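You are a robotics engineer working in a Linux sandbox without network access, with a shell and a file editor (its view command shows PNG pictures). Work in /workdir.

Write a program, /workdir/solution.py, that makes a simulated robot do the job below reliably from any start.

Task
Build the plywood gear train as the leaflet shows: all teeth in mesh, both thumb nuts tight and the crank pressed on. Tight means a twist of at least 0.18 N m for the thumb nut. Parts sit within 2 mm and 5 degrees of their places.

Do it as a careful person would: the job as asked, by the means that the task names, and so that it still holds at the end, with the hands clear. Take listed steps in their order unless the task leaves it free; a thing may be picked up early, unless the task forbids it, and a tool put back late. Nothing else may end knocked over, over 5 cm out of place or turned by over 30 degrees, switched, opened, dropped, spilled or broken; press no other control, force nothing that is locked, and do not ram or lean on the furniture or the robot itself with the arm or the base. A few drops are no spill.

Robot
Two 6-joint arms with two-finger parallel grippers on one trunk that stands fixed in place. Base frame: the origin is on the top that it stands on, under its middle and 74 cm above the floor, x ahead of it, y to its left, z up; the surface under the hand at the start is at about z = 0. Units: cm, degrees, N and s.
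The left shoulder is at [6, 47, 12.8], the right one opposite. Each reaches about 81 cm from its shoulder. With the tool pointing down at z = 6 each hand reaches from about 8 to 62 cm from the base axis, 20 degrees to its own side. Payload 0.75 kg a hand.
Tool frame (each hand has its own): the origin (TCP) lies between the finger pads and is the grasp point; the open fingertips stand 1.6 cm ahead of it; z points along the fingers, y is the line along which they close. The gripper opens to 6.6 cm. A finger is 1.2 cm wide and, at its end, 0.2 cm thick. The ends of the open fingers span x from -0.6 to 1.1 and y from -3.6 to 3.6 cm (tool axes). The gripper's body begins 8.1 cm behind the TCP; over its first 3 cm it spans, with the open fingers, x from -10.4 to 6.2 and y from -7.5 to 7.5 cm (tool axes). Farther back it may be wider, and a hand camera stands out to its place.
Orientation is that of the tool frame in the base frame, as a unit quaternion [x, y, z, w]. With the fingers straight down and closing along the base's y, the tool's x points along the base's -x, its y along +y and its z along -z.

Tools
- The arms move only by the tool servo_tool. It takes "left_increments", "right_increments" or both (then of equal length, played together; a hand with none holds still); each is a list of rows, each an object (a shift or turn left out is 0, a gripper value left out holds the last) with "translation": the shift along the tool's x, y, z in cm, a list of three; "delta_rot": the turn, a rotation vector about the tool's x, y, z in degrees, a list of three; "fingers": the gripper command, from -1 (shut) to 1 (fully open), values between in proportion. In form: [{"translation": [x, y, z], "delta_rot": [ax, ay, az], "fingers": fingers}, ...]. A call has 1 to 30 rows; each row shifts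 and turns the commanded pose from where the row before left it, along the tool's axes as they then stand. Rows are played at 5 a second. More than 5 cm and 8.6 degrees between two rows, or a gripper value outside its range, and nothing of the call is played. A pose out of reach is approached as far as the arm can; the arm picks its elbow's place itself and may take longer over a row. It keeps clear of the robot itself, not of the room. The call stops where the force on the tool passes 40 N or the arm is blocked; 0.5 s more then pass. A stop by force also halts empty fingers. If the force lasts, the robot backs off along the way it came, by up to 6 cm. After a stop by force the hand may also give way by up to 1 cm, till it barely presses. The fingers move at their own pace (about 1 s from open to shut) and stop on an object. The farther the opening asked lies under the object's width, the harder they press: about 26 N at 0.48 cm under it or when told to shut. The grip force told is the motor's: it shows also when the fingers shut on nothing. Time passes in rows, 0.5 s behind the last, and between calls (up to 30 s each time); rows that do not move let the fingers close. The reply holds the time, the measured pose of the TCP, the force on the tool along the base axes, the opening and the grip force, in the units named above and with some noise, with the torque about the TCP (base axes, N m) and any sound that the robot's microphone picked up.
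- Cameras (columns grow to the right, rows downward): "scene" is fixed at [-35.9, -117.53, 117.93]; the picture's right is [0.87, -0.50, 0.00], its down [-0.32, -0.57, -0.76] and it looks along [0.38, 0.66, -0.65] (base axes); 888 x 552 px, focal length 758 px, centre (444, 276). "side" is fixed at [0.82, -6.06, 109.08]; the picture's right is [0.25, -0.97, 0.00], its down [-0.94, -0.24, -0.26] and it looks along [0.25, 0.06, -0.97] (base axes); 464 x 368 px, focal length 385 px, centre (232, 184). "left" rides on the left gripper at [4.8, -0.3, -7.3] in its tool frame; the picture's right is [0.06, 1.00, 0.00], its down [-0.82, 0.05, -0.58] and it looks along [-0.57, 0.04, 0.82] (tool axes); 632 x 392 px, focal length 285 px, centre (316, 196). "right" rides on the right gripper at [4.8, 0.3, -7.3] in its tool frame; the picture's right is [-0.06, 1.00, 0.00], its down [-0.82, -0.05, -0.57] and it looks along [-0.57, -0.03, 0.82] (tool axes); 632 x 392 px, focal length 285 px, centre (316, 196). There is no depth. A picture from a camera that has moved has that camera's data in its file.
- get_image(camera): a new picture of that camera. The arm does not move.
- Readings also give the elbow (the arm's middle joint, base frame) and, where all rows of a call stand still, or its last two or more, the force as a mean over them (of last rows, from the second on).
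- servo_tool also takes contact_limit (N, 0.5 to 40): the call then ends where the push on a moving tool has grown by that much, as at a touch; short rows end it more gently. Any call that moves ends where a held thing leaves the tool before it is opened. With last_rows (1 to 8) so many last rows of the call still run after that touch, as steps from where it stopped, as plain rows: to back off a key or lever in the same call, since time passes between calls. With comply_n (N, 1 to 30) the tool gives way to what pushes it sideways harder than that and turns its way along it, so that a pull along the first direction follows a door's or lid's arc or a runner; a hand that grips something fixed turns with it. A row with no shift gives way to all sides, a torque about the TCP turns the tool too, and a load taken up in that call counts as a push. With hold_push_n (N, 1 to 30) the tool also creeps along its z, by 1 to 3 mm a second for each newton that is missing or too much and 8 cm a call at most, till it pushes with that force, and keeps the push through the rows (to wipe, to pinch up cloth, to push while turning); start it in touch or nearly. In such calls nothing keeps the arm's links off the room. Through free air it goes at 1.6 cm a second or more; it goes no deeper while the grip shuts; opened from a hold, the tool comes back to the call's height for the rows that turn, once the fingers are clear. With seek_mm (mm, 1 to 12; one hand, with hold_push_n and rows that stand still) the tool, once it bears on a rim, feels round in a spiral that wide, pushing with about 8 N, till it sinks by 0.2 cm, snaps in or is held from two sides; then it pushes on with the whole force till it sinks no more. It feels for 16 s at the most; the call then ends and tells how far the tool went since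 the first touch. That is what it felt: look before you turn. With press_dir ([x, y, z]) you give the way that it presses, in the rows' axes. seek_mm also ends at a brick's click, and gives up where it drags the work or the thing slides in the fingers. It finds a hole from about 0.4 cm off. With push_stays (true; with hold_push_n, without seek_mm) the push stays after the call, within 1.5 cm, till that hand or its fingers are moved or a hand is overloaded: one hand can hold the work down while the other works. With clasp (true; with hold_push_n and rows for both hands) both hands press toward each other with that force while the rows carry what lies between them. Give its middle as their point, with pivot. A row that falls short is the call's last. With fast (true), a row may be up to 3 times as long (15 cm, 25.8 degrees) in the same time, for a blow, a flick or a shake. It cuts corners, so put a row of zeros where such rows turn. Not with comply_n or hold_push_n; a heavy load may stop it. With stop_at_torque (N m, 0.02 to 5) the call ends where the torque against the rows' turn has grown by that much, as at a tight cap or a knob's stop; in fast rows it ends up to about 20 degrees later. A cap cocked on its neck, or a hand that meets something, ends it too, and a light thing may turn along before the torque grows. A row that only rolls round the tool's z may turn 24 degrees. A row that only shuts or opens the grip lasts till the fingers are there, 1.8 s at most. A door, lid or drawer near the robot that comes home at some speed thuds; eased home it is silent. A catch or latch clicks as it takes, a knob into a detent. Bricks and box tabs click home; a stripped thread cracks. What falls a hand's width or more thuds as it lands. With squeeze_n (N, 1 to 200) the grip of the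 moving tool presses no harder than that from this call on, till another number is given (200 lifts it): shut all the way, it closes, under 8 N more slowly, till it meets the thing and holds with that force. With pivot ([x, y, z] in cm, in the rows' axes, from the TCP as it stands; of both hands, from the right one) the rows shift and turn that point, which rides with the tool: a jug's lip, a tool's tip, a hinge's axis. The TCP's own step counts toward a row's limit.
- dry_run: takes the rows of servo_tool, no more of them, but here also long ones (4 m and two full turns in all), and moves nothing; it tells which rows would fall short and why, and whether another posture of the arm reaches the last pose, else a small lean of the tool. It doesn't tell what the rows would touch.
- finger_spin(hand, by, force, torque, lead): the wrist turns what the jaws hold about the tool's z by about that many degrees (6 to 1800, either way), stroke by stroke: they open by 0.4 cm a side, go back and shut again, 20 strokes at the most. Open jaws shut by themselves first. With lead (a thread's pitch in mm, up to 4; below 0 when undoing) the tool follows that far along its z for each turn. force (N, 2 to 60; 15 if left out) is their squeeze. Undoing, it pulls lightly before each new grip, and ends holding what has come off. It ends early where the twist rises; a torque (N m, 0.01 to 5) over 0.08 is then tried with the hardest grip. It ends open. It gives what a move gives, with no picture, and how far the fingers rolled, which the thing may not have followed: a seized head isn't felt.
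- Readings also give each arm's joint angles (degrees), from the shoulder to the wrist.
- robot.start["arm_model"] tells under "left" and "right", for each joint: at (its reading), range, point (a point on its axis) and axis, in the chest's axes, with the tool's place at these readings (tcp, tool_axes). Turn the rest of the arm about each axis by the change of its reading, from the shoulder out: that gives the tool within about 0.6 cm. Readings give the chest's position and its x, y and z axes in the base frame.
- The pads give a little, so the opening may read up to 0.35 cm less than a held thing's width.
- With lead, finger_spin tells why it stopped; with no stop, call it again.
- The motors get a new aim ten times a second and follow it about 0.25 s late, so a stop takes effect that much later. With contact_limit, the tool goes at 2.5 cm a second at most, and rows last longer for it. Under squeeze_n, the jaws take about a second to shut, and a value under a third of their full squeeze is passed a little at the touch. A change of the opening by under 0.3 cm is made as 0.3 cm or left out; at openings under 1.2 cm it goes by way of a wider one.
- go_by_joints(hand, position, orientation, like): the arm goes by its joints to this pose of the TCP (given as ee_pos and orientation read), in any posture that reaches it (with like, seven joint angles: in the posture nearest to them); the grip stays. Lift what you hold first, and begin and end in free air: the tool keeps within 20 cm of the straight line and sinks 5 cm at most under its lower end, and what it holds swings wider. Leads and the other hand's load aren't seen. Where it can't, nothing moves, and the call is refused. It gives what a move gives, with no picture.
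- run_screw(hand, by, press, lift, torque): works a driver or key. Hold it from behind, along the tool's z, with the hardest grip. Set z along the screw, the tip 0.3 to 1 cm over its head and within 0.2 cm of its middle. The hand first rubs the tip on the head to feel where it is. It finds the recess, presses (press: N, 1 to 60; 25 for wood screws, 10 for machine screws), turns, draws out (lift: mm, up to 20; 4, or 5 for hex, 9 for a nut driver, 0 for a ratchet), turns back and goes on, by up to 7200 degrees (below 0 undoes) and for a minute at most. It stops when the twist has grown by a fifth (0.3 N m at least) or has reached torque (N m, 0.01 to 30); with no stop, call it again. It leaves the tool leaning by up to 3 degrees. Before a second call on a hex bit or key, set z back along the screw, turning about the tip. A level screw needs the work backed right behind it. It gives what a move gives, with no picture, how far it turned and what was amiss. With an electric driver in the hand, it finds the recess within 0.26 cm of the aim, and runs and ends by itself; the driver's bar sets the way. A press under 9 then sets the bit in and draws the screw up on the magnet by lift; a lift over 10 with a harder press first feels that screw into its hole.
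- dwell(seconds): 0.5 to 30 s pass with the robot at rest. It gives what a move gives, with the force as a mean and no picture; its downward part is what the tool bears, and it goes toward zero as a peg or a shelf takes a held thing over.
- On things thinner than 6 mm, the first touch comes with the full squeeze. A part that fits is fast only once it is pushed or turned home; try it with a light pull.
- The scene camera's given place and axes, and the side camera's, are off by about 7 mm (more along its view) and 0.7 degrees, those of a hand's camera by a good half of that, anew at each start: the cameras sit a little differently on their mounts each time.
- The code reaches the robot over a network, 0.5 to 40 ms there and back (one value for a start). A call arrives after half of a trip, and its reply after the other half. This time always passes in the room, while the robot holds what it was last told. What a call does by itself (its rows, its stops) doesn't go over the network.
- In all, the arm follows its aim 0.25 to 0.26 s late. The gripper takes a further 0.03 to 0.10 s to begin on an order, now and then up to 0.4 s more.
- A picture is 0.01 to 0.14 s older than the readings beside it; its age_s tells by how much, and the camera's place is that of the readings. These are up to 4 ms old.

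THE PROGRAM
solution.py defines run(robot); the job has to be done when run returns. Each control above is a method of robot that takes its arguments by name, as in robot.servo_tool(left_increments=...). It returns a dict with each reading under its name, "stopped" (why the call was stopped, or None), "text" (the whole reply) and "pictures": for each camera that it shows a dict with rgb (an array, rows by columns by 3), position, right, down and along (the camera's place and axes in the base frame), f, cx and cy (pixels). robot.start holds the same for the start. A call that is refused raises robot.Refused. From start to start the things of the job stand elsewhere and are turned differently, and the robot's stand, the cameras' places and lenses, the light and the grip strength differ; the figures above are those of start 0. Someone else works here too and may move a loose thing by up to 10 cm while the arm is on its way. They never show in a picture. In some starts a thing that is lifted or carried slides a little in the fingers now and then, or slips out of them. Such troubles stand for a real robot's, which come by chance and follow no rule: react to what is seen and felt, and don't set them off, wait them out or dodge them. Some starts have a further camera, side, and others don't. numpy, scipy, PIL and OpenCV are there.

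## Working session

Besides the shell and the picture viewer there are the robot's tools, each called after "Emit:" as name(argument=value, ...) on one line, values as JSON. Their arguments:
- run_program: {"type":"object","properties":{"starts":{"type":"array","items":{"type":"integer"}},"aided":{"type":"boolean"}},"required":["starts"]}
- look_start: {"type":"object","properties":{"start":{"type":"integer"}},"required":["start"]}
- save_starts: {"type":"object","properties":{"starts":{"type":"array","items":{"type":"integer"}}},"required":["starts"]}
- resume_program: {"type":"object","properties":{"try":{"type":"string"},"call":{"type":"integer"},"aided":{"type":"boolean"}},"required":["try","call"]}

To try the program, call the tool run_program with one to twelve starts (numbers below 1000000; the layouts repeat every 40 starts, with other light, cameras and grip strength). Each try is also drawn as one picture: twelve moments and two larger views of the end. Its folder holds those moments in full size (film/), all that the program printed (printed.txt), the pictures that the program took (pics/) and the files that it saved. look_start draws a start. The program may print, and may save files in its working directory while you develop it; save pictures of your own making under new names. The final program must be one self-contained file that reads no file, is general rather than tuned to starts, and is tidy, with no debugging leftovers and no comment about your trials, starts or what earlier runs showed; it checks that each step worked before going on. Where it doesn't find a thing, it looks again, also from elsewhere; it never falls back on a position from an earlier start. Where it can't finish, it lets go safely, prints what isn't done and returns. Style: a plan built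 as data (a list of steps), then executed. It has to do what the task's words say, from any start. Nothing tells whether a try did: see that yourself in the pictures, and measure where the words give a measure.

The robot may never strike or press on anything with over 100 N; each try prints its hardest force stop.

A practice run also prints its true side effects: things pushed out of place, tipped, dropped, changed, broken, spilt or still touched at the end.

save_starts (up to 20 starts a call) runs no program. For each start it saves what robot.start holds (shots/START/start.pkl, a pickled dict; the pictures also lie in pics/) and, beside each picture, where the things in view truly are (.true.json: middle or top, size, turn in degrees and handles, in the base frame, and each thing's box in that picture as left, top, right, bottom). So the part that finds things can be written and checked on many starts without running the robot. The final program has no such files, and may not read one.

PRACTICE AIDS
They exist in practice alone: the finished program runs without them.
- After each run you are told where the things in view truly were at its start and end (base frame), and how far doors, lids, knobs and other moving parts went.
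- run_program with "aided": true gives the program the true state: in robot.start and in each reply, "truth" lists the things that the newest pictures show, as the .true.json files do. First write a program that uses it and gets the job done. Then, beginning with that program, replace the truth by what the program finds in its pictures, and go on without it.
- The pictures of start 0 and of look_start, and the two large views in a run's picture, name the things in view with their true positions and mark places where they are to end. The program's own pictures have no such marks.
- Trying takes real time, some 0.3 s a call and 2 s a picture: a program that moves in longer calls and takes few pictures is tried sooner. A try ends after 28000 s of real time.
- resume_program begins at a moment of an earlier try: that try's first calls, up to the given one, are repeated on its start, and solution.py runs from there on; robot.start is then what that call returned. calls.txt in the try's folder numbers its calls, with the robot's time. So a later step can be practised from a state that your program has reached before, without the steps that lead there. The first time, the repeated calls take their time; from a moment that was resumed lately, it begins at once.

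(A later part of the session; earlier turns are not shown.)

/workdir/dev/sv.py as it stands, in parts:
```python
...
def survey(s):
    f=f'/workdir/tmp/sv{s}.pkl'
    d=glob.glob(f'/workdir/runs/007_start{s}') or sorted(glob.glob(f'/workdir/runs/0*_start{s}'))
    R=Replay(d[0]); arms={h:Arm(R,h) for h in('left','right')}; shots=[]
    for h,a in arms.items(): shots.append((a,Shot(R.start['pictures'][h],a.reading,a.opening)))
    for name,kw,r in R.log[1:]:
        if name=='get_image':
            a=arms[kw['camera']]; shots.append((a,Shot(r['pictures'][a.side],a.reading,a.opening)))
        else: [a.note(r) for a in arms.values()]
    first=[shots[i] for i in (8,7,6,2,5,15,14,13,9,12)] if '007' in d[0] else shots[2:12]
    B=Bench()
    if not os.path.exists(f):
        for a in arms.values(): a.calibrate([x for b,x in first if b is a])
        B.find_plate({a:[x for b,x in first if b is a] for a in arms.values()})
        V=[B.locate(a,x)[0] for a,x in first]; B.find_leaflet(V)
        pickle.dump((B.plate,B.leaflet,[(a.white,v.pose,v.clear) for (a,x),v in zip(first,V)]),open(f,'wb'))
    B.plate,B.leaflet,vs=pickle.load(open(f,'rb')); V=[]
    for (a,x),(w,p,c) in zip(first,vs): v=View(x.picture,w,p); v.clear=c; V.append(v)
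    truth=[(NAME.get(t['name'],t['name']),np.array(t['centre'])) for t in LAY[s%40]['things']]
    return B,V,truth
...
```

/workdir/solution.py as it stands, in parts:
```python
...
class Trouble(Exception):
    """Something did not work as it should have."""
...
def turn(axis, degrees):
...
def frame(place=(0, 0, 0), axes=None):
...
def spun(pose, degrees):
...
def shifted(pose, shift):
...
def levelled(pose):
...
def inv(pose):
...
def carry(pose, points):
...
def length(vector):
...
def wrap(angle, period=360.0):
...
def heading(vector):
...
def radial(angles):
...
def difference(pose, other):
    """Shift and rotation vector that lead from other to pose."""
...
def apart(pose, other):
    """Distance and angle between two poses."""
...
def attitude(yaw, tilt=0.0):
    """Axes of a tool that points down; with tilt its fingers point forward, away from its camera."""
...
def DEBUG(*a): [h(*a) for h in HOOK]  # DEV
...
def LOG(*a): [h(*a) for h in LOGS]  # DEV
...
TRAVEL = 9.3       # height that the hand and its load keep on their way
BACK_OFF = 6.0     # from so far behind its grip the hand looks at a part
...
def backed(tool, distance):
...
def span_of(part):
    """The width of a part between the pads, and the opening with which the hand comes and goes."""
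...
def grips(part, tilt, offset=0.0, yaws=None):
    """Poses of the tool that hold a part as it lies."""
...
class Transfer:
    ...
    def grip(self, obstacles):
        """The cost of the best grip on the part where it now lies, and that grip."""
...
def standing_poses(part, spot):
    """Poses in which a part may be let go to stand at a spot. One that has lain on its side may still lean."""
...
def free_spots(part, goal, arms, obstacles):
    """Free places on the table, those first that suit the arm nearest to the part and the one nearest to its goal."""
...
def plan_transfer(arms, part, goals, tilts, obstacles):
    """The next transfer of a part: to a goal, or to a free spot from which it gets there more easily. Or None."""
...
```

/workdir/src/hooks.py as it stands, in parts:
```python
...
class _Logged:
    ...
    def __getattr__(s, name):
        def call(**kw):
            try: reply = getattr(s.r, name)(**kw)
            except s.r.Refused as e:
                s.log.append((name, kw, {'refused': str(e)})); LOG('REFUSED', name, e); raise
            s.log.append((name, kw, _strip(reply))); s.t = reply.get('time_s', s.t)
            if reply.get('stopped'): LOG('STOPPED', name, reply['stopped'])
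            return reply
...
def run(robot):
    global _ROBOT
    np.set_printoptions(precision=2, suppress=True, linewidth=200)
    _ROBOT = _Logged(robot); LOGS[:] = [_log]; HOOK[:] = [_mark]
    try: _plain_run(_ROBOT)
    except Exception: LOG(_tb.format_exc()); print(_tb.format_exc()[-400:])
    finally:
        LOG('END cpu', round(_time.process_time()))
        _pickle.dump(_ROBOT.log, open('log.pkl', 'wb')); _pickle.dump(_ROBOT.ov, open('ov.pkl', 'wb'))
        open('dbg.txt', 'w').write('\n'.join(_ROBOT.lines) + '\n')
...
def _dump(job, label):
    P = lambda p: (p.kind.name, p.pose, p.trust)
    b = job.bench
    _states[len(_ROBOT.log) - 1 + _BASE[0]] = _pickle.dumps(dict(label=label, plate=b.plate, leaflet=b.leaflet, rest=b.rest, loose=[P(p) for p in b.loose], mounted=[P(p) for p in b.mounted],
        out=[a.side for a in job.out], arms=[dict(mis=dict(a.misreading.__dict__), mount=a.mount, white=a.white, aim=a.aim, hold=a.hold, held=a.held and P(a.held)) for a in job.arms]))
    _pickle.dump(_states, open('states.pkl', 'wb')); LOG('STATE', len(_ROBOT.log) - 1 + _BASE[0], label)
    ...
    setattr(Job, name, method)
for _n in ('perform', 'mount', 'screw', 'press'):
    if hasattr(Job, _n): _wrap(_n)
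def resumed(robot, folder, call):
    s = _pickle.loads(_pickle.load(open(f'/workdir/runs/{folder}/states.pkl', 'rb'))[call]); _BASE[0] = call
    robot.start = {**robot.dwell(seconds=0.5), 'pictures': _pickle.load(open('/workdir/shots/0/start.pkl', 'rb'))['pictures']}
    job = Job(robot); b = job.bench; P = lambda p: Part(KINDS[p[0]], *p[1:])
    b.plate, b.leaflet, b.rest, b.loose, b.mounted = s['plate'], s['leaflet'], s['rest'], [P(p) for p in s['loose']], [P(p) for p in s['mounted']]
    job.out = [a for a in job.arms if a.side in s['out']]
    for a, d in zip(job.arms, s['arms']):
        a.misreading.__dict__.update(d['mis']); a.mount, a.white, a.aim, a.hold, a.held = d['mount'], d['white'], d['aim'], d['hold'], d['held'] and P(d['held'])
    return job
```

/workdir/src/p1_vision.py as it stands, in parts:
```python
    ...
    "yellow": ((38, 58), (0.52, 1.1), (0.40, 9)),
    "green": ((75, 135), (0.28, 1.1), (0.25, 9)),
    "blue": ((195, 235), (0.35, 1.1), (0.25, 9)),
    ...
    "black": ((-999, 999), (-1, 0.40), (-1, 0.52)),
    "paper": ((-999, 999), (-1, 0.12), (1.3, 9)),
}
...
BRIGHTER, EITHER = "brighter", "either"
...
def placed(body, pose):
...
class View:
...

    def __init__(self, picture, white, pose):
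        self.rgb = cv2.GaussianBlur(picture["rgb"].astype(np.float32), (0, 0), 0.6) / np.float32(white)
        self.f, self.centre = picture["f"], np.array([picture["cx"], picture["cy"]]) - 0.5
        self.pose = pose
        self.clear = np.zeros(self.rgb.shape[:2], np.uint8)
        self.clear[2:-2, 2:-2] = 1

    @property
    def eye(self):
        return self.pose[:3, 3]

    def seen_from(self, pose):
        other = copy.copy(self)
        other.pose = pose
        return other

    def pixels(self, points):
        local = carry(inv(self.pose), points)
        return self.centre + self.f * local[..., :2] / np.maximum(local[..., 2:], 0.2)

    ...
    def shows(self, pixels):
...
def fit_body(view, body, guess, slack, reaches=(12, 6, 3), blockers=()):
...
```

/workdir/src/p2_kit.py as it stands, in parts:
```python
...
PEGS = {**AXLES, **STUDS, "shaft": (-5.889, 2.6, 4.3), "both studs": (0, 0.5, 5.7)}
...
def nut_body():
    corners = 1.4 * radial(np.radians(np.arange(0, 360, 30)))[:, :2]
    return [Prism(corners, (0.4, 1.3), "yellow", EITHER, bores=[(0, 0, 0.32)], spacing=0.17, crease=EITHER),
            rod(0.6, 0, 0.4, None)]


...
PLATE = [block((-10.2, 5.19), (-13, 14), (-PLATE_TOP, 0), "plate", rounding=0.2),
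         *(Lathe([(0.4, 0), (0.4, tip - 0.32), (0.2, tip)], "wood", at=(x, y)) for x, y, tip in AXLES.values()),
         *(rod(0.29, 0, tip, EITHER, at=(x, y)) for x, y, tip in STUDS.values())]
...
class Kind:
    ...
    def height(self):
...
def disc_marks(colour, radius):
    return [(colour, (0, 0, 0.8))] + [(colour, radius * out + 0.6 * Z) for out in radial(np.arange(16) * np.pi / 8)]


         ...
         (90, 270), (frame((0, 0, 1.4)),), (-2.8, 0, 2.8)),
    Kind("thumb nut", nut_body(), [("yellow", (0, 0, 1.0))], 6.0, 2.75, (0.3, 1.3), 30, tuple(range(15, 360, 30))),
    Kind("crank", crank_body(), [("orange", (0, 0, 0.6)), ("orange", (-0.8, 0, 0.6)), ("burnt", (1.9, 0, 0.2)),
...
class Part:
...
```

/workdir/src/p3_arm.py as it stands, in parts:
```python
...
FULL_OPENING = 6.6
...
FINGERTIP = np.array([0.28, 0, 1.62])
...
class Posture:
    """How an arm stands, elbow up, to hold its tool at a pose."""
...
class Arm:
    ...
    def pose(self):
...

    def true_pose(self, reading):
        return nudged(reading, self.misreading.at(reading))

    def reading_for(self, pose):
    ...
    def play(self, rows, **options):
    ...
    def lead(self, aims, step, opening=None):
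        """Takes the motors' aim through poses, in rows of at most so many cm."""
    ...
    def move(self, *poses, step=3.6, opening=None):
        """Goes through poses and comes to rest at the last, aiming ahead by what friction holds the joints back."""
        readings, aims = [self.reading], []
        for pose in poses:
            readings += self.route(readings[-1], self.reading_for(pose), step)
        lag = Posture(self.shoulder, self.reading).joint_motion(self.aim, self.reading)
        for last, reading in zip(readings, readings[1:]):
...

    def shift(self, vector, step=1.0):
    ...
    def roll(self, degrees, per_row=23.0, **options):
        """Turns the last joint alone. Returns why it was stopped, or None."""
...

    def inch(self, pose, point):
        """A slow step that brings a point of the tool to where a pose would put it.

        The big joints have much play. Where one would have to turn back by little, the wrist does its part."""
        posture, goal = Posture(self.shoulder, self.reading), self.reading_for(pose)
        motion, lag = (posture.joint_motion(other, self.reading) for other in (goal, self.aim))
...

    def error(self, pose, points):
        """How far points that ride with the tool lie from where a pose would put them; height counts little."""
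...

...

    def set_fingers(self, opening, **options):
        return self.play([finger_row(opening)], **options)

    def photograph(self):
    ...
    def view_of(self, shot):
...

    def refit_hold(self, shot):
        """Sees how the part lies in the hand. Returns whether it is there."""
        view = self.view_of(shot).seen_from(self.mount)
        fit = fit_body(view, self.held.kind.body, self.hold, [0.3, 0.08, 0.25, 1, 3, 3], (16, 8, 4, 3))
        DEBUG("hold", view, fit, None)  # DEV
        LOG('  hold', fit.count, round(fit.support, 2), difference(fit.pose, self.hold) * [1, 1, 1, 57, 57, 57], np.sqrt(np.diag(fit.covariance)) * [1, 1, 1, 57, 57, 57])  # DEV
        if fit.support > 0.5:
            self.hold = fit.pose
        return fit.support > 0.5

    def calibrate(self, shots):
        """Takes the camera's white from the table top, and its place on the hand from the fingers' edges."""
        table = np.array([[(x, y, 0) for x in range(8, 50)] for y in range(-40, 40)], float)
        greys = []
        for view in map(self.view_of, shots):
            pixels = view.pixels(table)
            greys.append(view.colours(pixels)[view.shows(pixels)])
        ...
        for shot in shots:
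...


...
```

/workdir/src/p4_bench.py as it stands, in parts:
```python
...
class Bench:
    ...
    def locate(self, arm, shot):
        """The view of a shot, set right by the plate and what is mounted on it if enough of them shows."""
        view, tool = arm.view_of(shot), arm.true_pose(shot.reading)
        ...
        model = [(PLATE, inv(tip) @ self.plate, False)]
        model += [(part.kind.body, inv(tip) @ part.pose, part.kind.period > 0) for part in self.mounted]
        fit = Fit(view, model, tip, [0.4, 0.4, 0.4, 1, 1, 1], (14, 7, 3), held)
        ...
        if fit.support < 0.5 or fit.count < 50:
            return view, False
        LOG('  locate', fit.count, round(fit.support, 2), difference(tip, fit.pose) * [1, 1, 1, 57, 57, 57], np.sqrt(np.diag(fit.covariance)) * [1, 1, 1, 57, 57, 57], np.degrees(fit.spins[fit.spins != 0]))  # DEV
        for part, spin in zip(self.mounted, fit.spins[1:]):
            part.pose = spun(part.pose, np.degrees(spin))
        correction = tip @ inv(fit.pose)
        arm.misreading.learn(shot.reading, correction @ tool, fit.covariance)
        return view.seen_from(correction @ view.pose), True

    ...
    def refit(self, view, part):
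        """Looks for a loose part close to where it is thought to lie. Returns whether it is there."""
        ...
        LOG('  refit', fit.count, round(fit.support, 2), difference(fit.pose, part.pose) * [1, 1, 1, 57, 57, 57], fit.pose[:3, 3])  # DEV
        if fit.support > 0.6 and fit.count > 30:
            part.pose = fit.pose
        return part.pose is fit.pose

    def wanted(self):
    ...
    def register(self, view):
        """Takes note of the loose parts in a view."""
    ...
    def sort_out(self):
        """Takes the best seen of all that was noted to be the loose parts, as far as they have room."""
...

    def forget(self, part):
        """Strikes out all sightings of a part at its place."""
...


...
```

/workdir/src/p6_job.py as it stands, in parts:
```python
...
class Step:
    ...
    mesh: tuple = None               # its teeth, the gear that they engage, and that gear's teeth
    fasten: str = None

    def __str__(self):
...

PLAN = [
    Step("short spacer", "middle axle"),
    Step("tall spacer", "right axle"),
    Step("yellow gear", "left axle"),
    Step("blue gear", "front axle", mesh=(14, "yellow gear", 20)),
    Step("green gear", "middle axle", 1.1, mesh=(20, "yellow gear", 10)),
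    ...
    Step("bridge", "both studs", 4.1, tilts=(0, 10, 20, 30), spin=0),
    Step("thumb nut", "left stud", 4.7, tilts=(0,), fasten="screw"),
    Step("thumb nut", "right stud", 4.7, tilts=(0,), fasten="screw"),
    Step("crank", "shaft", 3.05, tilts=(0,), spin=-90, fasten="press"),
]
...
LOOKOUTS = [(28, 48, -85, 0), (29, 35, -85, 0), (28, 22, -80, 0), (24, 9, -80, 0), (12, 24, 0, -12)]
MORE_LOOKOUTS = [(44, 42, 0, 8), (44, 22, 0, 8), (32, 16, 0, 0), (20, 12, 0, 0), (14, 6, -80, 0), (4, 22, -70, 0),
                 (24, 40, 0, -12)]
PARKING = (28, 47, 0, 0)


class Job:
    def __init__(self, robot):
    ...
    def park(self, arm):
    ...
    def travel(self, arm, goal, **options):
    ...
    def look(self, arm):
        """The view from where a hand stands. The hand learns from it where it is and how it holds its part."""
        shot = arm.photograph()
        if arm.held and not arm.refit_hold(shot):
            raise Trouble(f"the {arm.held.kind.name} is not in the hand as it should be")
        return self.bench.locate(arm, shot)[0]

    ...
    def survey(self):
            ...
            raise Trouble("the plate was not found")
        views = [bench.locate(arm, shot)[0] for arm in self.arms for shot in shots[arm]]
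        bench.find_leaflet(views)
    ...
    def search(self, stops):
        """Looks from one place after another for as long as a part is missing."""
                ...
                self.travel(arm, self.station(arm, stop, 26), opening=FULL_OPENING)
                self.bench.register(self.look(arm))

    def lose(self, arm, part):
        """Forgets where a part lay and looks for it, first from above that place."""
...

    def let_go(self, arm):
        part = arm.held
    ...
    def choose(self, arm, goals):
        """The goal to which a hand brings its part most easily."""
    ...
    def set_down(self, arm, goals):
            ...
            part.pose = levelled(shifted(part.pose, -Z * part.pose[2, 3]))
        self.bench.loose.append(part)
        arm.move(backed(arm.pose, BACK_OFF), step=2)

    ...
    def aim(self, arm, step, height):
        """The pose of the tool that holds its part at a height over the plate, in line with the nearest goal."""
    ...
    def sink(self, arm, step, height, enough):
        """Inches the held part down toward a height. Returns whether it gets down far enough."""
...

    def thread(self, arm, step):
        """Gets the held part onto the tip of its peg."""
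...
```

View /workdir/tmp/m.png

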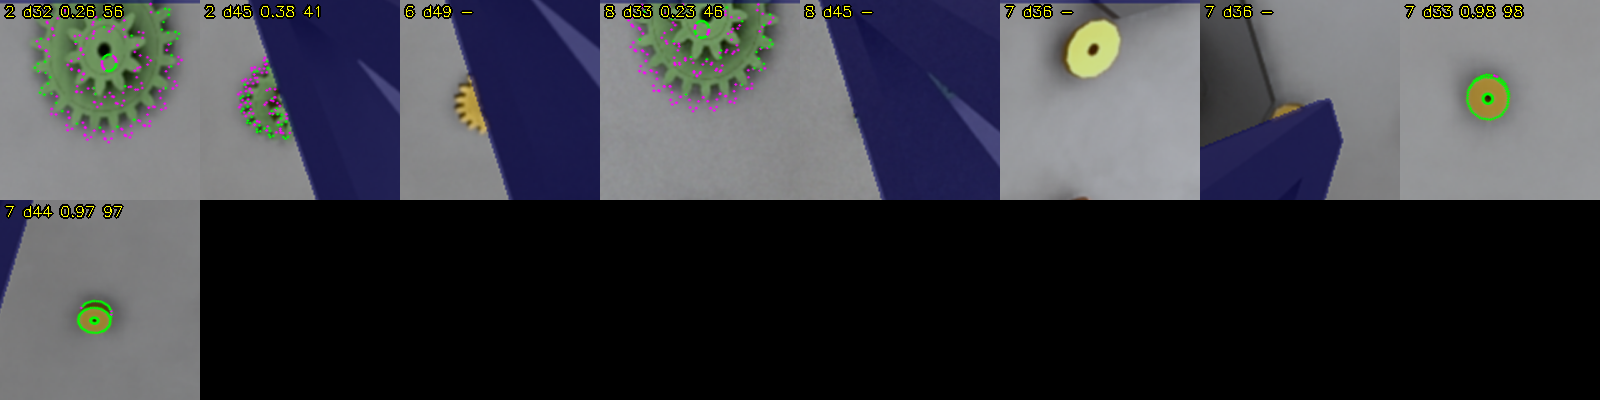

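```bash
cd /workdir; python - <<'E'
p='/workdir/src/p1_vision.py'; t=open(p).read()
t=t.replace('''    "green": (''','''    "brass": ((37, 68), (0.44, 1.1), (0.35, 9)),
    "green": (''').replace('''    "paper": (''','''    "table": ((-999, 999), (-1, 0.14), (0.45, 1.5)),
    "paper": (''')
open(p,'w').write(t)
p='/workdir/src/p2_kit.py'; t=open(p).read()
t=t.replace('(0.4, 1.3), "yellow", EITHER','(0.4, 1.3), "brass", EITHER').replace('[("yellow", (0, 0, 1.0))]','[("brass", (0, 0, 1.0))]')
t=t.replace('''    return [(colour, (0, 0, 0.8))] + [(colour, radius * out + 0.6 * Z) for out in radial(np.arange(16) * np.pi / 8)]''','''    return [(colour, (0, 0, 0.8))] + [(name, distance * out + 0.5 * Z) for out in radial(np.arange(16) * np.pi / 8)
                                      for name, distance in ((colour, radius), ("table", radius + 1.3))]''')
open(p,'w').write(t)

p='/workdir/src/p3_arm.py'; t=open(p).read()
a=t.index('    def error(self'); b=t.index('    def set_fingers')
t=t[:a]+'''    def error(self, pose, points, upward):
        """How far points that ride with the tool lie from where a pose would put them, with a weight for height."""
        return np.linalg.norm((carry(pose, points) - carry(self.pose, points)) * (1, 1, upward), axis=1).max()

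    def settle(self, pose, points, near, tries, upward=0.3):
        """Corrects the hand's pose till the points lie near their places."""
        if max(np.divide(apart(pose, self.pose), (1.2, 5))) > 1:
            self.move(pose, step=0.6)
        for _ in range(tries):
            LOG('  settle', round(self.error(pose, points, upward), 3), difference(self.pose, pose) * [1, 1, 1, 57, 57, 57])  # DEV
            if self.error(pose, points, upward) < near:
                break
            self.inch(pose, np.mean(points, axis=0))

    def relax(self):
        """Takes the motors' aim to where the hand is, so that it neither presses nor creeps."""
        self.lead([self.reading], 0.5)

'''+t[b:]
a=t.index('    def refit_hold'); b=t.index('    def calibrate')
t=t[:a]+'''    def refit_hold(self, shot):
        """Sees how the part lies in the hand, also after it has slid. Returns whether it is there."""
        view, body = self.view_of(shot).seen_from(self.mount), self.held.kind.body
        fit = fit_body(view, body, self.hold, [0.3, 0.08, 0.25, 1, 3, 3], (16, 8, 4, 3))
        if fit.support < 0.7:
            slides = [frame(FINGERTIP + (x, 0, z), turn(Y, tilt)) @ frame(-FINGERTIP)
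                      for x, z, tilt in product((-0.4, 0, 0.4), (0, 0.5), (-12, 0, 12))]
            fits = [fit_body(view, body, slide @ self.hold, [0.3, 0.08, 0.3, 1, 6, 4], (12, 6, 3)) for slide in slides]
            fit = max(fit, *fits, key=lambda other: other.support + 0.08 * (other is fit))
        DEBUG("hold", view, fit, None)  # DEV
        LOG('  hold', fit.count, round(fit.support, 2), difference(fit.pose, self.hold) * [1, 1, 1, 57, 57, 57])  # DEV
        if fit.support > 0.5:
            self.hold = fit.pose
        return fit.support > 0.5

'''+t[b:]
t=t.replace('''    def true_pose(self, reading):''','''    @property
    def posture(self):
        return Posture(self.shoulder, self.reading)

    def true_pose(self, reading):''')
t=t.replace("lag = Posture(self.shoulder, self.reading).joint_motion","lag = self.posture.joint_motion").replace("posture, goal = Posture(self.shoulder, self.reading), self.reading_for(pose)","posture, goal = self.posture, self.reading_for(pose)")
open(p,'w').write(t)

p='/workdir/src/p4_bench.py'; t=open(p).read()
t=t.replace('''        """The view of a shot, set right by the plate and what is mounted on it if enough of them shows."""''','''        """The view of a shot, set right by the plate and what is mounted on it if enough of them shows."""''')
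t=t.replace("part.kind.period > 0) for part in self.mounted]","0 < part.kind.period < 360) for part in self.mounted]")
t=t.replace("            return view, False\n","            return view\n").replace("return view.seen_from(correction @ view.pose), True","return view.seen_from(correction @ view.pose)")
t=t.replace('''            part.pose = spun(part.pose, np.degrees(spin))
''','''            if length(part.pose[:3, 3] - view.eye) < 24:
                part.pose = spun(part.pose, np.degrees(spin))
''')
t=t.replace("np.sqrt(np.diag(fit.covariance)) * [1, 1, 1, 57, 57, 57], np.degrees(fit.spins[fit.spins != 0]))","np.degrees(fit.spins[abs(fit.spins) > 0.002]))")
t=t.replace('''        if fit.support > 0.6 and fit.count > 30:
            part.pose = fit.pose
        return part.pose is fit.pose
''','''        if fit.support > 0.6 and fit.count > 30 and abs(fit.pose[2, 3] - part.pose[2, 3]) < 0.7:
            part.pose = fit.pose
        return part.pose is fit.pose

    def inspect(self, view, kind, seat):
        """The pose of a part that sits at or above its seat, or None if the view does not show it there."""
        blockers = placed(PLATE, self.plate) + [item for part in self.mounted for item in part.solids]
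        spins = wrap(np.arange(0, kind.period % 360 or 1, 9), kind.period or 360)
        fits = [fit_body(view, kind.body, shifted(spun(seat, spin), rise * Z), [0.08, 0.08, 0.4, 1, 1, 6], (10, 5, 3),
                         blockers) for rise in (0, 0.6, 1.2) for spin in spins]
        fit = max(fits, key=lambda fit: fit.support)
        DEBUG("inspect", view, fit, kind)  # DEV
        LOG('  inspect', fit.count, round(fit.support, 2), difference(fit.pose, seat) * [1, 1, 1, 57, 57, 57])  # DEV
        return fit.pose if fit.support > 0.55 and fit.count > 25 else None
''')
open(p,'w').write(t)
E
sed -i 's/B.locate(a,x)\[0\]/B.locate(a,x)/' dev/sv.py
python - <<'E'
p='/workdir/src/p6_job.py'; t=open(p).read()
t=t.replace("return self.bench.locate(arm, shot)[0]","return self.bench.locate(arm, shot)").replace("bench.locate(arm, shot)[0] for","bench.locate(arm, shot) for")
a=t.index('    def lose(self'); b=t.index('    def let_go')
t=t[:a]+'''    def look_round(self, arm):
        """Looks for what is missing, first from above the place where a hand is."""
        for part in self.bench.noted:
            part.trust = min(part.trust, 0.3 + 0.1 * part.trust)
        above = shifted(arm.pose, Z * (22 - arm.pose[2, 3]))
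        if Posture(arm.shoulder, above).possible:
            self.travel(arm, above, opening=FULL_OPENING)
        self.bench.register(self.look(arm))
        self.search(LOOKOUTS + MORE_LOOKOUTS)

    # ------------------------------------------------------------ taking and setting down

    def take(self, transfer):
        """Takes a part up. Returns False if it turns out to lie so that a new plan is needed."""
        arm, part, bench = transfer.arm, transfer.part, self.bench
        (width, opening), planned = span_of(part), replace(part)
        self.travel(arm, backed(transfer.grip(bench.obstacles(part))[1], BACK_OFF), opening=opening)
        if not bench.refit(self.look(arm), part):
            bench.forget(part)
            raise Trouble(f"the {part.kind.name} is no longer where it was")
        cost, tool = transfer.grip(bench.obstacles(part))
        if not np.isfinite(cost) or apart(planned.pose, part.pose)[0] > 2:
            return False
        arm.move(backed(tool, 4), tool, step=1.5)
        bench.refit(self.look(arm), part)
        tool = min(grips(part, transfer.tilt, transfer.offset, transfer.yaws), key=lambda grip: apart(grip, tool)[1])
        arm.settle(tool, [FINGERTIP], 0.12, 4, upward=0.6)
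        arm.set_fingers(0)
        LOG('  closed', arm.opening, width)  # DEV
        if abs(arm.opening - width + 0.15) > 0.5:
            arm.set_fingers(opening)
            raise Trouble(f"the hand did not get hold of the {part.kind.name}")
        hold = inv(arm.pose) @ (levelled(part.pose) if part.upright else part.pose)
        arm.held, arm.hold = part, shifted(hold, -Y * (hold[1, 3] if part.upright else 0))
        bench.forget(part)
        bench.forget(planned)
        arm.shift(2 * Z)
        return True

'''+t[b:]
t=t.replace('''        self.look(arm)
        lowest = carry(goal''','''        shot = arm.photograph()
        arm.refit_hold(shot)
        self.bench.locate(arm, shot)
        lowest = carry(goal''')
t=t.replace('''        self.bench.loose.append(part)
        arm.move(backed''','''        self.bench.lay(part)
        arm.move(backed''')
a=t.index('    def thread(self')
t=t[:a]+'''    def line_up(self, arm, step, height, near, tries):
        self.look(arm)
        arm.settle(self.aim(arm, step, height), carry(arm.hold, arm.held.kind.points), near, tries)

    def thread(self, arm, step):
        """Gets the held part onto the tip of its peg."""
        tip = PEGS[step.peg][2]
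        for attempt in range(5):
            self.line_up(arm, step, tip + 0.25, 0.07, 5)
            if self.sink(arm, step, tip - 0.8, tip - step.entry):
                return
            if attempt:
                self.look(arm)
                reply = arm.push(6, seek_mm=3)
                LOG('  seek', round(self.height(arm) - tip, 2), (arm.pose @ arm.hold)[:2, 3] - self.goals(step)[0][:2, 3], reply['text'][reply['text'].find('chest axes') + 60:])  # DEV
                self.look(arm)
                if self.height(arm) < tip - step.entry:
                    return
            arm.move(self.aim(arm, step, tip + 0.7), step=0.5)
        raise Trouble(f"the {step.part} does not go onto the {step.peg}")

    def lower(self, arm, step):
        """Lowers the held part along its peg to its seat; a gear is rocked if its teeth land on others."""
        for _ in range(5):
            arm.move(self.aim(arm, step, step.seat + (1.0 if step.mesh else 0.3)), step=0.6)
            if step.mesh:
                self.line_up(arm, step, step.seat + 0.95, 0.08, 3)
            if self.sink(arm, step, step.seat - 0.15, step.seat + 0.2):
                return
            for degrees in (5, -10, 5) if step.mesh else ():
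                arm.roll(degrees, 1.0)
            self.look(arm)
            if self.height(arm) < step.seat + 0.2:
                return
        raise Trouble(f"the {step.part} does not go down")

    def screw(self, arm, step):
        """Turns the held nut down stroke by stroke, till a fresh grip meets the twist that counts as tight."""
        over_seat = self.goals(step)[0][:3, 3] + Z * (0.35 + FINGERTIP[2])
        for _ in range(14):
            arm.relax()
            if arm.posture.roll < 0 and arm.roll(36, 3, stop_at_torque=TIGHT):
                LOG('  tight', self.robot.log[-1][2][arm.side + '_moment'], arm.posture.roll)  # DEV
                return
            arm.roll(SWING - arm.posture.roll, stop_at_torque=TIGHT)
            LOG('  stroke', round(carry(arm.pose, FINGERTIP)[2] - 6.5, 2), self.robot.log[-1][2][arm.side + '_moment'], round(arm.posture.roll), arm.opening, self.robot.log[-1][2][arm.side + '_grip_force'])  # DEV
            arm.set_fingers(arm.held.kind.width + 1.0)
            arm.roll(-30 * round((SWING + arm.posture.roll) / 30))
            arm.settle(frame(over_seat, attitude(heading(-arm.pose[:3, 0]))), [FINGERTIP], 0.16, 4, upward=1)
            arm.set_fingers(0)
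        raise Trouble(f"the {step} does not come tight")

    def press(self, arm, step):
        self.look(arm)
        for force in (6, 12, 20):
            reply = arm.push(force)
            LOG('  press', round(self.height(arm) - step.seat, 2), arm.force, reply['text'][reply['text'].find('chest axes') + 60:])  # DEV
            self.look(arm)
            LOG('  pressed', round(self.height(arm) - step.seat, 2))  # DEV

    def mount(self, arm, step):
        """Brings the held part to its seat and lets go. Returns whether it is then seen to sit there."""
        bench, goal, tip = self.bench, self.choose(arm, self.goals(step)), PEGS[step.peg][2]
        self.travel(arm, shifted(goal, Z * (tip + 2.2 - step.seat)) @ inv(arm.hold))
        self.look(arm)
        arm.move(self.aim(arm, step, tip + 0.6), step=0.6)
        self.thread(arm, step)
        getattr(self, step.finish)(arm, step)
        part = self.let_go(arm)
        seat = min(self.goals(step), key=lambda goal: apart(goal, part.pose)[1])
        arm.shift(Z * max(tip + 1 - step.seat, 3), step=1.5)
        part.pose = bench.inspect(self.look(arm), part.kind, seat)
        if part.pose is None:
            raise Trouble(f"the {step} is not to be seen")
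        if part.pose[2, 3] - seat[2, 3] > 0.25:
            bench.lay(part)
            return False
        part.pose = frame(seat[:3, 3], levelled(part.pose)[:3, :3])
        bench.mounted.append(part)
        return True

    # ------------------------------------------------------------ carrying out a step

    def advance(self, step):
        """Brings a step's part to its seat or nearer to it. Returns whether the step is done."""
        bench, goals = self.bench, self.goals(step)
        parts = [part for part in bench.loose if part.kind.name == step.part]
        plans = (plan_transfer(self.arms, part, goals, step.tilts, bench.obstacles(part))
                 for part in sorted(parts, key=lambda part: -part.pose[1, 3]))
        transfer = next(filter(None, plans), None)
        if transfer is None:
            raise Trouble(f"no way was found to bring the {step.part}" if parts else f"the {step.part} was not found")
        LOG('transfer', step, transfer.arm.side, transfer.tilt, round(transfer.cost, 1), transfer.goals is goals)  # DEV
        if not self.take(transfer):
            return False
        if transfer.goals is goals:
            return self.mount(transfer.arm, step)
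        self.set_down(transfer.arm, transfer.goals)
        return False

    def recover(self):
        """After trouble: the working hand comes up, puts aside what it still holds, and looks round."""
        arm, = self.out
        arm.play([{}] * 3)
        if arm.opening < 0.8:
            arm.held = None
        arm.shift(Z * max(0.0, TRAVEL + 3 - arm.pose[2, 3]))
        if arm.held:
            part, obstacles = Part(arm.held.kind, arm.pose @ arm.hold), self.bench.obstacles()
            spots = free_spots(part, part.pose, [arm], obstacles)
            self.set_down(arm, [pose for spot in spots[:6] for pose in standing_poses(part, spot)])
        self.look_round(arm)

    def perform(self, step):
        troubles = []
        for _ in range(9):
            try:
                if self.advance(step):
                    return
            except Trouble as trouble:
                LOG('TROUBLE', trouble)  # DEV
                troubles.append(trouble)
                if len(troubles) > 3:
                    raise
                self.recover()
        raise Trouble(f"the {step.part} does not stay in its place")

    def withdraw(self):
        """Opens and parks the hands."""
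        for arm in list(self.out):
            if arm.held:
                self.let_go(arm)
            self.park(arm)


def run(robot):
    job, to_do = Job(robot), list(PLAN)
    try:
        job.survey()
        while to_do:
            job.perform(to_do[0])
            to_do.pop(0)
    except (Trouble, robot.Refused) as trouble:
        print(f"Stopped, because {trouble}. Not done:", "; ".join(map(str, to_do)))
    job.withdraw()
'''
t=t.replace('''    fasten: str = None
''','''    finish: str = "lower"            # the method that takes it from the peg's tip to its seat
    entry: float = 0.5               # once it is so far below the tip, it is on the peg
''')
t=t.replace('fasten="screw"','finish="screw", entry=0.3').replace('fasten="press"','finish="press", entry=0.2')
t=t.replace('''PARKING = (28, 47, 0, 0)
''','''PARKING = (28, 47, 0, 0)
TIGHT = 0.2  # N m beyond the wrist's friction
SWING = 150  # the wrist rolls so far to either side in a stroke
''')
open(p,'w').write(t)

p='/workdir/src/p4_bench.py'; t=open(p).read()
t=t.replace('''    def forget(self, part):''','''    def lay(self, part):
        """Takes note of a part that a hand has let go."""
        self.noted.append(replace(part, trust=1.0))
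        self.sort_out()

    def forget(self, part):''')
open(p,'w').write(t)
p='/workdir/src/p3_arm.py'; t=open(p).read()
t=t.replace('''    def inch(self, pose, point):''','''    def push(self, newtons, **options):
        """Presses straight down."""
        reply = self.play([{}] * 8, hold_push_n=newtons, press_dir=(-self.pose[2, :3]).tolist(), **options)
        self.aim = self.reading
        return reply

    def inch(self, pose, point):''')
open(p,'w').write(t)
p='/workdir/src/hooks.py'; t=open(p).read()
t=t.replace("loose=[P(p) for p in b.loose]","loose=[P(p) for p in b.loose], noted=[P(p) for p in b.noted if p not in b.loose]")
t=t.replace("    job.out = [a for","    b.noted = b.loose + [P(p) for p in s.get('noted', [])]\n    job.out = [a for")
t=t.replace("""            if reply.get('stopped'):""","""            odd = {k: v for k, v in reply.items() if not k.startswith(('left', 'right', 'chest', 'text', 'pict', 'stopp', 'time', 'truth'))}
            if odd: LOG('HEARD', odd)
            if reply.get('stopped'):""")
t=t.replace("('perform', 'mount', 'screw', 'press')","('perform', 'mount', 'screw', 'press', 'advance')[1:]")
t=t.replace("        LOG('END cpu'","        print(sum('TROUBLE' in l for l in _ROBOT.lines), 'troubles')\n        LOG('END cpu'")
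open(p,'w').write(t)
E
cd dev; python s3.py | cut -c1-200; cd ..; python src/build.py; grep -n "press_dir" runs/*/solution.py | head -2
```

```text
0 11 [] sho 0.52 tal 0.45 pil 0.61 pil 0.59 yel 0.39 gre 0.37 red 0.43 blu 0.41 bri 0.47 thu 0.56 thu 0.55 cra 0.37 FALSE []
1 12 [] sho 0.53 tal 0.36 pil 0.59 pil 0.56 yel 0.46 gre 0.36 red 0.49 blu 0.36 bri 0.50 thu 0.61 thu 0.53 cra 0.44 FALSE ['tall  0.39', 'short 0.31']
2 10 ['red gear'] sho 0.33 tal 0.46 pil 0.55 pil 0.53 yel 0.40 gre 0.45 blu 0.33 bri 0.48 thu 0.66 thu 0.54 cra 0.58 FALSE []
3 12 [] sho 0.54 tal 0.44 pil 0.59 pil 0.51 yel 0.41 gre 0.30 red 0.41 blu 0.38 bri 0.48 thu 0.64 thu 0.50 cra 0.48 FALSE []
4 11 [] sho 0.54 tal 0.44 pil 0.59 pil 0.52 yel 0.40 gre 0.45 red 0.47 blu 0.40 bri 0.54 thu 0.66 thu 0.58 cra 0.42 FALSE []
5 10 [] sho 0.59 tal 0.41 pil 0.59 pil 0.57 yel 0.37 gre 0.32 red 0.36 blu 0.46 bri 0.54 thu 0.58 thu 0.52 cra 0.43 FALSE ['thumb 0.24']
6 10 ['yellow gear'] sho 0.40 tal 0.46 pil 0.58 pil 0.57 gre 0.32 red 0.38 blu 0.40 bri 0.49 thu 0.58 thu 0.54 cra 0.48 FALSE ['short 0.27']
7 10 [] sho 0.57 tal 0.46 pil 0.60 pil 0.55 yel 0.44 gre 0.36 red 0.46 blu 0.34 bri 0.41 thu 0.64 thu 0.45 cra 0.44 FALSE []
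8 12 [] sho 0.55 tal 0.48 pil 0.58 pil 0.42 yel 0.38 gre 0.37 red 0.40 blu 0.39 bri 0.58 thu 0.64 thu 0.63 cra 0.49 FALSE []
9 9 [] sho 0.55 tal 0.50 pil 0.58 pil 0.57 yel 0.37 gre 0.23 red 0.36 blu 0.47 bri 0.38 thu 0.65 thu 0.52 cra 0.44 FALSE []
10 9 [] sho 0.51 tal 0.53 pil 0.59 pil 0.51 yel 0.37 gre 0.41 red 0.40 blu 0.56 bri 0.50 thu 0.59 thu 0.56 cra 0.45 FALSE ['tall  0.37']
11 9 ['blue gear'] sho 0.49 tal 0.48 pil 0.58 pil 0.56 yel 0.36 gre 0.33 red 0.30 bri 0.39 thu 0.59 thu 0.55 cra 0.51 FALSE ['tall  0.18', 'thumb 0.14']
15 10 [] sho 0.56 tal 0.51 pil 0.59 pil 0.54 yel 0.39 gre 0.34 red 0.21 blu 0.41 bri 0.42 thu 0.57 thu 0.56 cra 0.52 FALSE []
18 10 ['pillar'] sho 0.54 tal 0.47 pil 0.57 yel 0.42 gre 0.31 red 0.39 blu 0.39 bri 0.42 thu 0.57 thu 0.57 cra 0.41 FALSE ['short 0.17']
1678 lines
runs/012_start15/solution.py:1441:                reply = arm.play([{}] * 3, hold_push_n=6, seek_mm=3, press_dir=list(-arm.pose[2, :3]))
runs/012_start8/solution.py:1441:                reply = arm.play([{}] * 3, hold_push_n=6, seek_mm=3, press_dir=list(-arm.pose[2, :3]))
```

Emit:
run_program(starts=[2,3,5,18])

```text
start 2: the program ran to its end; ended at 997 s after 585 calls; force stops 2, the hardest at 52 N; side effects: none; picture: runs/018_start2/film.png
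truly, at the start (base frame, cm): short spacer middle [15.0, 23.2, 0.6], turned 61.0 degrees; tall spacer middle [43.5, 34.7, 1.1], turned -82.0 degrees; black pillar middle [24.1, -22.5, 2.1], turned -50.0 degrees; black pillar middle [15.8, -11.5, 2.1], turned -135.0 degrees; blue gear middle [15.1, 11.9, 2.2], turned -146.0 degrees; yellow gear middle [59.9, 20.7, 0.9], turned -77.0 degrees; green gear middle [28.4, 41.7, 0.9], turned 93.0 degrees; red gear middle [28.1, -44.8, 0.9], turned -82.0 degrees; gear bridge middle [46.1, 8.4, 1.7], turned -81.0 degrees; thumb nut middle [24.9, -17.9, 0.7], turned 101.0 degrees; thumb nut middle [32.8, -26.4, 0.7], turned -147.0 degrees; orange crank middle [50.6, -19.9, 1.0], turned -9.0 degrees; bridge rest middle [46.1, 8.4, 0.7], turned -81.0 degrees; leaflet middle [66.8, -8.4, 13.3], turned -89.0 degrees
truly, at the end (base frame, cm): short spacer middle [35.0, -0.5, 2.4], turned 57.0 degrees; black pillar middle [35.0, -11.2, 3.9], turned 10.0 degrees; black pillar middle [35.0, 11.2, 3.9], turned -125.0 degrees; blue gear middle [29.1, 2.1, 4.0], turned -146.0 degrees; yellow gear middle [35.0, 5.5, 2.7], turned -144.0 degrees; green gear middle [35.0, -0.5, 3.8], turned 54.0 degrees; red gear middle [35.0, -6.1, 4.9], turned -39.0 degrees; gear bridge middle [35.0, 0.0, 6.2], turned -90.0 degrees; thumb nut middle [35.0, 11.2, 7.1], turned 107.0 degrees; thumb nut middle [34.7, 11.2, 8.4], turned -153.0 degrees; orange crank middle [50.6, -19.9, 1.0], turned -9.0 degrees
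Stopped, because the left hand cannot get there with the thumb nut. Not done: thumb nut on the left stud; thumb nut on the right stud; crank on the shaft
5 troubles

start 3: the program ran to its end; ended at 297 s after 136 calls; force stops 0; side effects: none; picture: runs/018_start3/film.png
truly, at the start (base frame, cm): short spacer middle [51.5, 18.3, 0.6], turned 33.0 degrees; tall spacer middle [12.1, 33.5, 1.1], turned 9.0 degrees; black pillar middle [46.1, -26.0, 2.1], turned -99.0 degrees; black pillar middle [39.6, -18.5, 2.1], turned -87.0 degrees; blue gear middle [18.3, 12.6, 2.2], turned -30.0 degrees; yellow gear middle [35.7, 20.6, 0.9], turned 138.0 degrees; green gear middle [21.1, 26.2, 0.9], turned -10.0 degrees; red gear middle [10.0, -27.6, 0.9], turned -17.0 degrees; gear bridge middle [47.0, -8.2, 1.7], turned -106.0 degrees; thumb nut middle [30.4, -18.6, 0.7], turned 77.0 degrees; thumb nut middle [12.9, -10.3, 0.7], turned -158.0 degrees; orange crank middle [22.8, -10.7, 1.0], turned 82.0 degrees; bridge rest middle [47.0, -8.2, 0.7], turned -106.0 degrees; leaflet middle [65.6, 5.8, 13.3], turned -90.0 degrees
truly, at the end (base frame, cm): short spacer middle [35.0, -0.5, 2.4], turned 58.0 degrees; tall spacer middle [12.1, 33.5, 1.1], turned 9.0 degrees; black pillar middle [46.1, -26.0, 2.1], turned -99.0 degrees; black pillar middle [39.6, -18.5, 2.1], turned -87.0 degrees; blue gear middle [18.3, 12.6, 2.2], turned -30.0 degrees; yellow gear middle [35.7, 20.6, 0.9], turned 138.0 degrees; green gear middle [21.1, 26.2, 0.9], turned -10.0 degrees; red gear middle [10.0, -27.6, 0.9], turned -17.0 degrees; gear bridge middle [47.0, -8.2, 1.7], turned -106.0 degrees; thumb nut middle [30.4, -18.6, 0.7], turned 77.0 degrees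; thumb nut middle [12.9, -10.3, 0.7], turned -158.0 degrees; orange crank middle [22.8, -10.7, 1.0], turned 82.0 degrees
Stopped, because the hand did not get hold of the tall spacer. Not done: tall spacer on the right axle; yellow gear on the left axle; blue gear on the front axle; green gear on the middle axle; red gear on the right axle; pillar on the left stud; pillar on the right stud; bridge on the both studs; thumb nut on the left stud; thumb nut on the right stud; crank on the shaft
5 troubles

start 5: the program ran to its end; ended at 963 s after 563 calls; force stops 1, the hardest at 40 N; side effects: none; picture: runs/018_start5/film.png
truly, at the start (base frame, cm): short spacer middle [46.6, 13.5, 0.6], turned -169.0 degrees; tall spacer middle [12.8, 30.4, 1.1], turned 173.0 degrees; black pillar middle [17.7, -30.1, 2.1], turned -162.0 degrees; black pillar middle [17.4, -19.5, 2.1], turned -112.0 degrees; blue gear middle [42.8, 24.4, 2.2], turned -4.0 degrees; yellow gear middle [14.3, 15.8, 0.9], turned -160.0 degrees; green gear middle [24.3, 28.8, 0.9], turned -116.0 degrees; red gear middle [11.8, -3.1, 0.9], turned 175.0 degrees; gear bridge middle [42.1, -12.0, 1.7], turned -112.0 degrees; thumb nut middle [36.0, -33.3, 0.7], turned 169.0 degrees; thumb nut middle [46.1, -27.6, 0.7], turned 173.0 degrees; orange crank middle [27.5, -26.4, 1.0], turned 153.0 degrees; bridge rest middle [42.1, -12.0, 0.7], turned -112.0 degrees; leaflet middle [62.2, -8.0, 13.3], turned -86.0 degrees
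truly, at the end (base frame, cm): short spacer middle [30.0, -0.5, 2.4], turned 166.0 degrees; tall spacer middle [30.0, -6.1, 2.9], turned 175.0 degrees; black pillar middle [30.0, -11.3, 3.9], turned -138.0 degrees; black pillar middle [30.0, 11.2, 3.9], turned -100.0 degrees; blue gear middle [24.1, 2.1, 4.0], turned 4.0 degrees; yellow gear middle [30.0, 5.5, 2.7], turned -160.0 degrees; green gear middle [30.0, -0.5, 3.8], turned -120.0 degrees; red gear middle [30.0, -6.1, 4.9], turned 178.0 degrees; gear bridge middle [30.0, 0.0, 6.2], turned -90.0 degrees; thumb nut middle [30.0, -11.2, 7.2], turned -162.0 degrees; thumb nut middle [30.0, 11.2, 7.2], turned 151.0 degrees; orange crank middle [13.3, -5.2, 1.0], turned 62.0 degrees; bridge rest middle [42.1, -12.0, 0.7], turned -112.0 degrees
Stopped, because no way was found to bring the crank. Not done: crank on the shaft
5 troubles

start 18: the program ran to its end; ended at 989 s after 561 calls; force stops 2, the hardest at 61 N; side effects: none; picture: runs/018_start18/film.png
truly, at the start (base frame, cm): short spacer middle [12.6, -6.2, 0.6], turned 52.0 degrees; tall spacer middle [21.9, -6.9, 1.1], turned -150.0 degrees; black pillar middle [27.7, -56.8, 2.1], turned -34.0 degrees; black pillar middle [41.1, -46.9, 2.1], turned 65.0 degrees; blue gear middle [22.8, 17.1, 2.2], turned -98.0 degrees; yellow gear middle [50.6, 29.7, 0.9], turned 8.0 degrees; green gear middle [39.9, 17.1, 0.9], turned 62.0 degrees; red gear middle [22.1, -32.3, 0.9], turned 60.0 degrees; gear bridge middle [46.8, -11.4, 1.7], turned -99.0 degrees; thumb nut middle [40.4, -37.3, 0.7], turned 126.0 degrees; thumb nut middle [45.6, -28.0, 0.7], turned -68.0 degrees; orange crank middle [26.4, -47.5, 1.0], turned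 -90.0 degrees; bridge rest middle [46.8, -11.4, 0.7], turned -99.0 degrees; leaflet middle [64.0, -18.2, 13.3], turned -94.0 degrees
truly, at the end (base frame, cm): short spacer middle [35.0, -10.5, 2.4], turned 49.0 degrees; tall spacer middle [35.0, -16.1, 2.9], turned -114.0 degrees; black pillar middle [35.0, -21.2, 3.9], turned 54.0 degrees; black pillar middle [35.1, 1.2, 3.9], turned 105.0 degrees; blue gear middle [29.1, -7.9, 4.0], turned -93.0 degrees; yellow gear middle [35.0, -4.5, 2.7], turned -39.0 degrees; green gear middle [35.0, -10.5, 3.8], turned 93.0 degrees; red gear middle [35.0, -16.1, 4.9], turned 57.0 degrees; gear bridge middle [35.0, -10.1, 6.2], turned -90.0 degrees; thumb nut middle [45.7, 8.7, 0.7], turned 10.0 degrees; thumb nut middle [35.0, 1.2, 7.2], turned -47.0 degrees; orange crank middle [26.4, -47.5, 1.0], turned -90.0 degrees
Stopped, because the left hand cannot get there with the thumb nut. Not done: thumb nut on the left stud; thumb nut on the right stud; crank on the shaft
5 troubles
```

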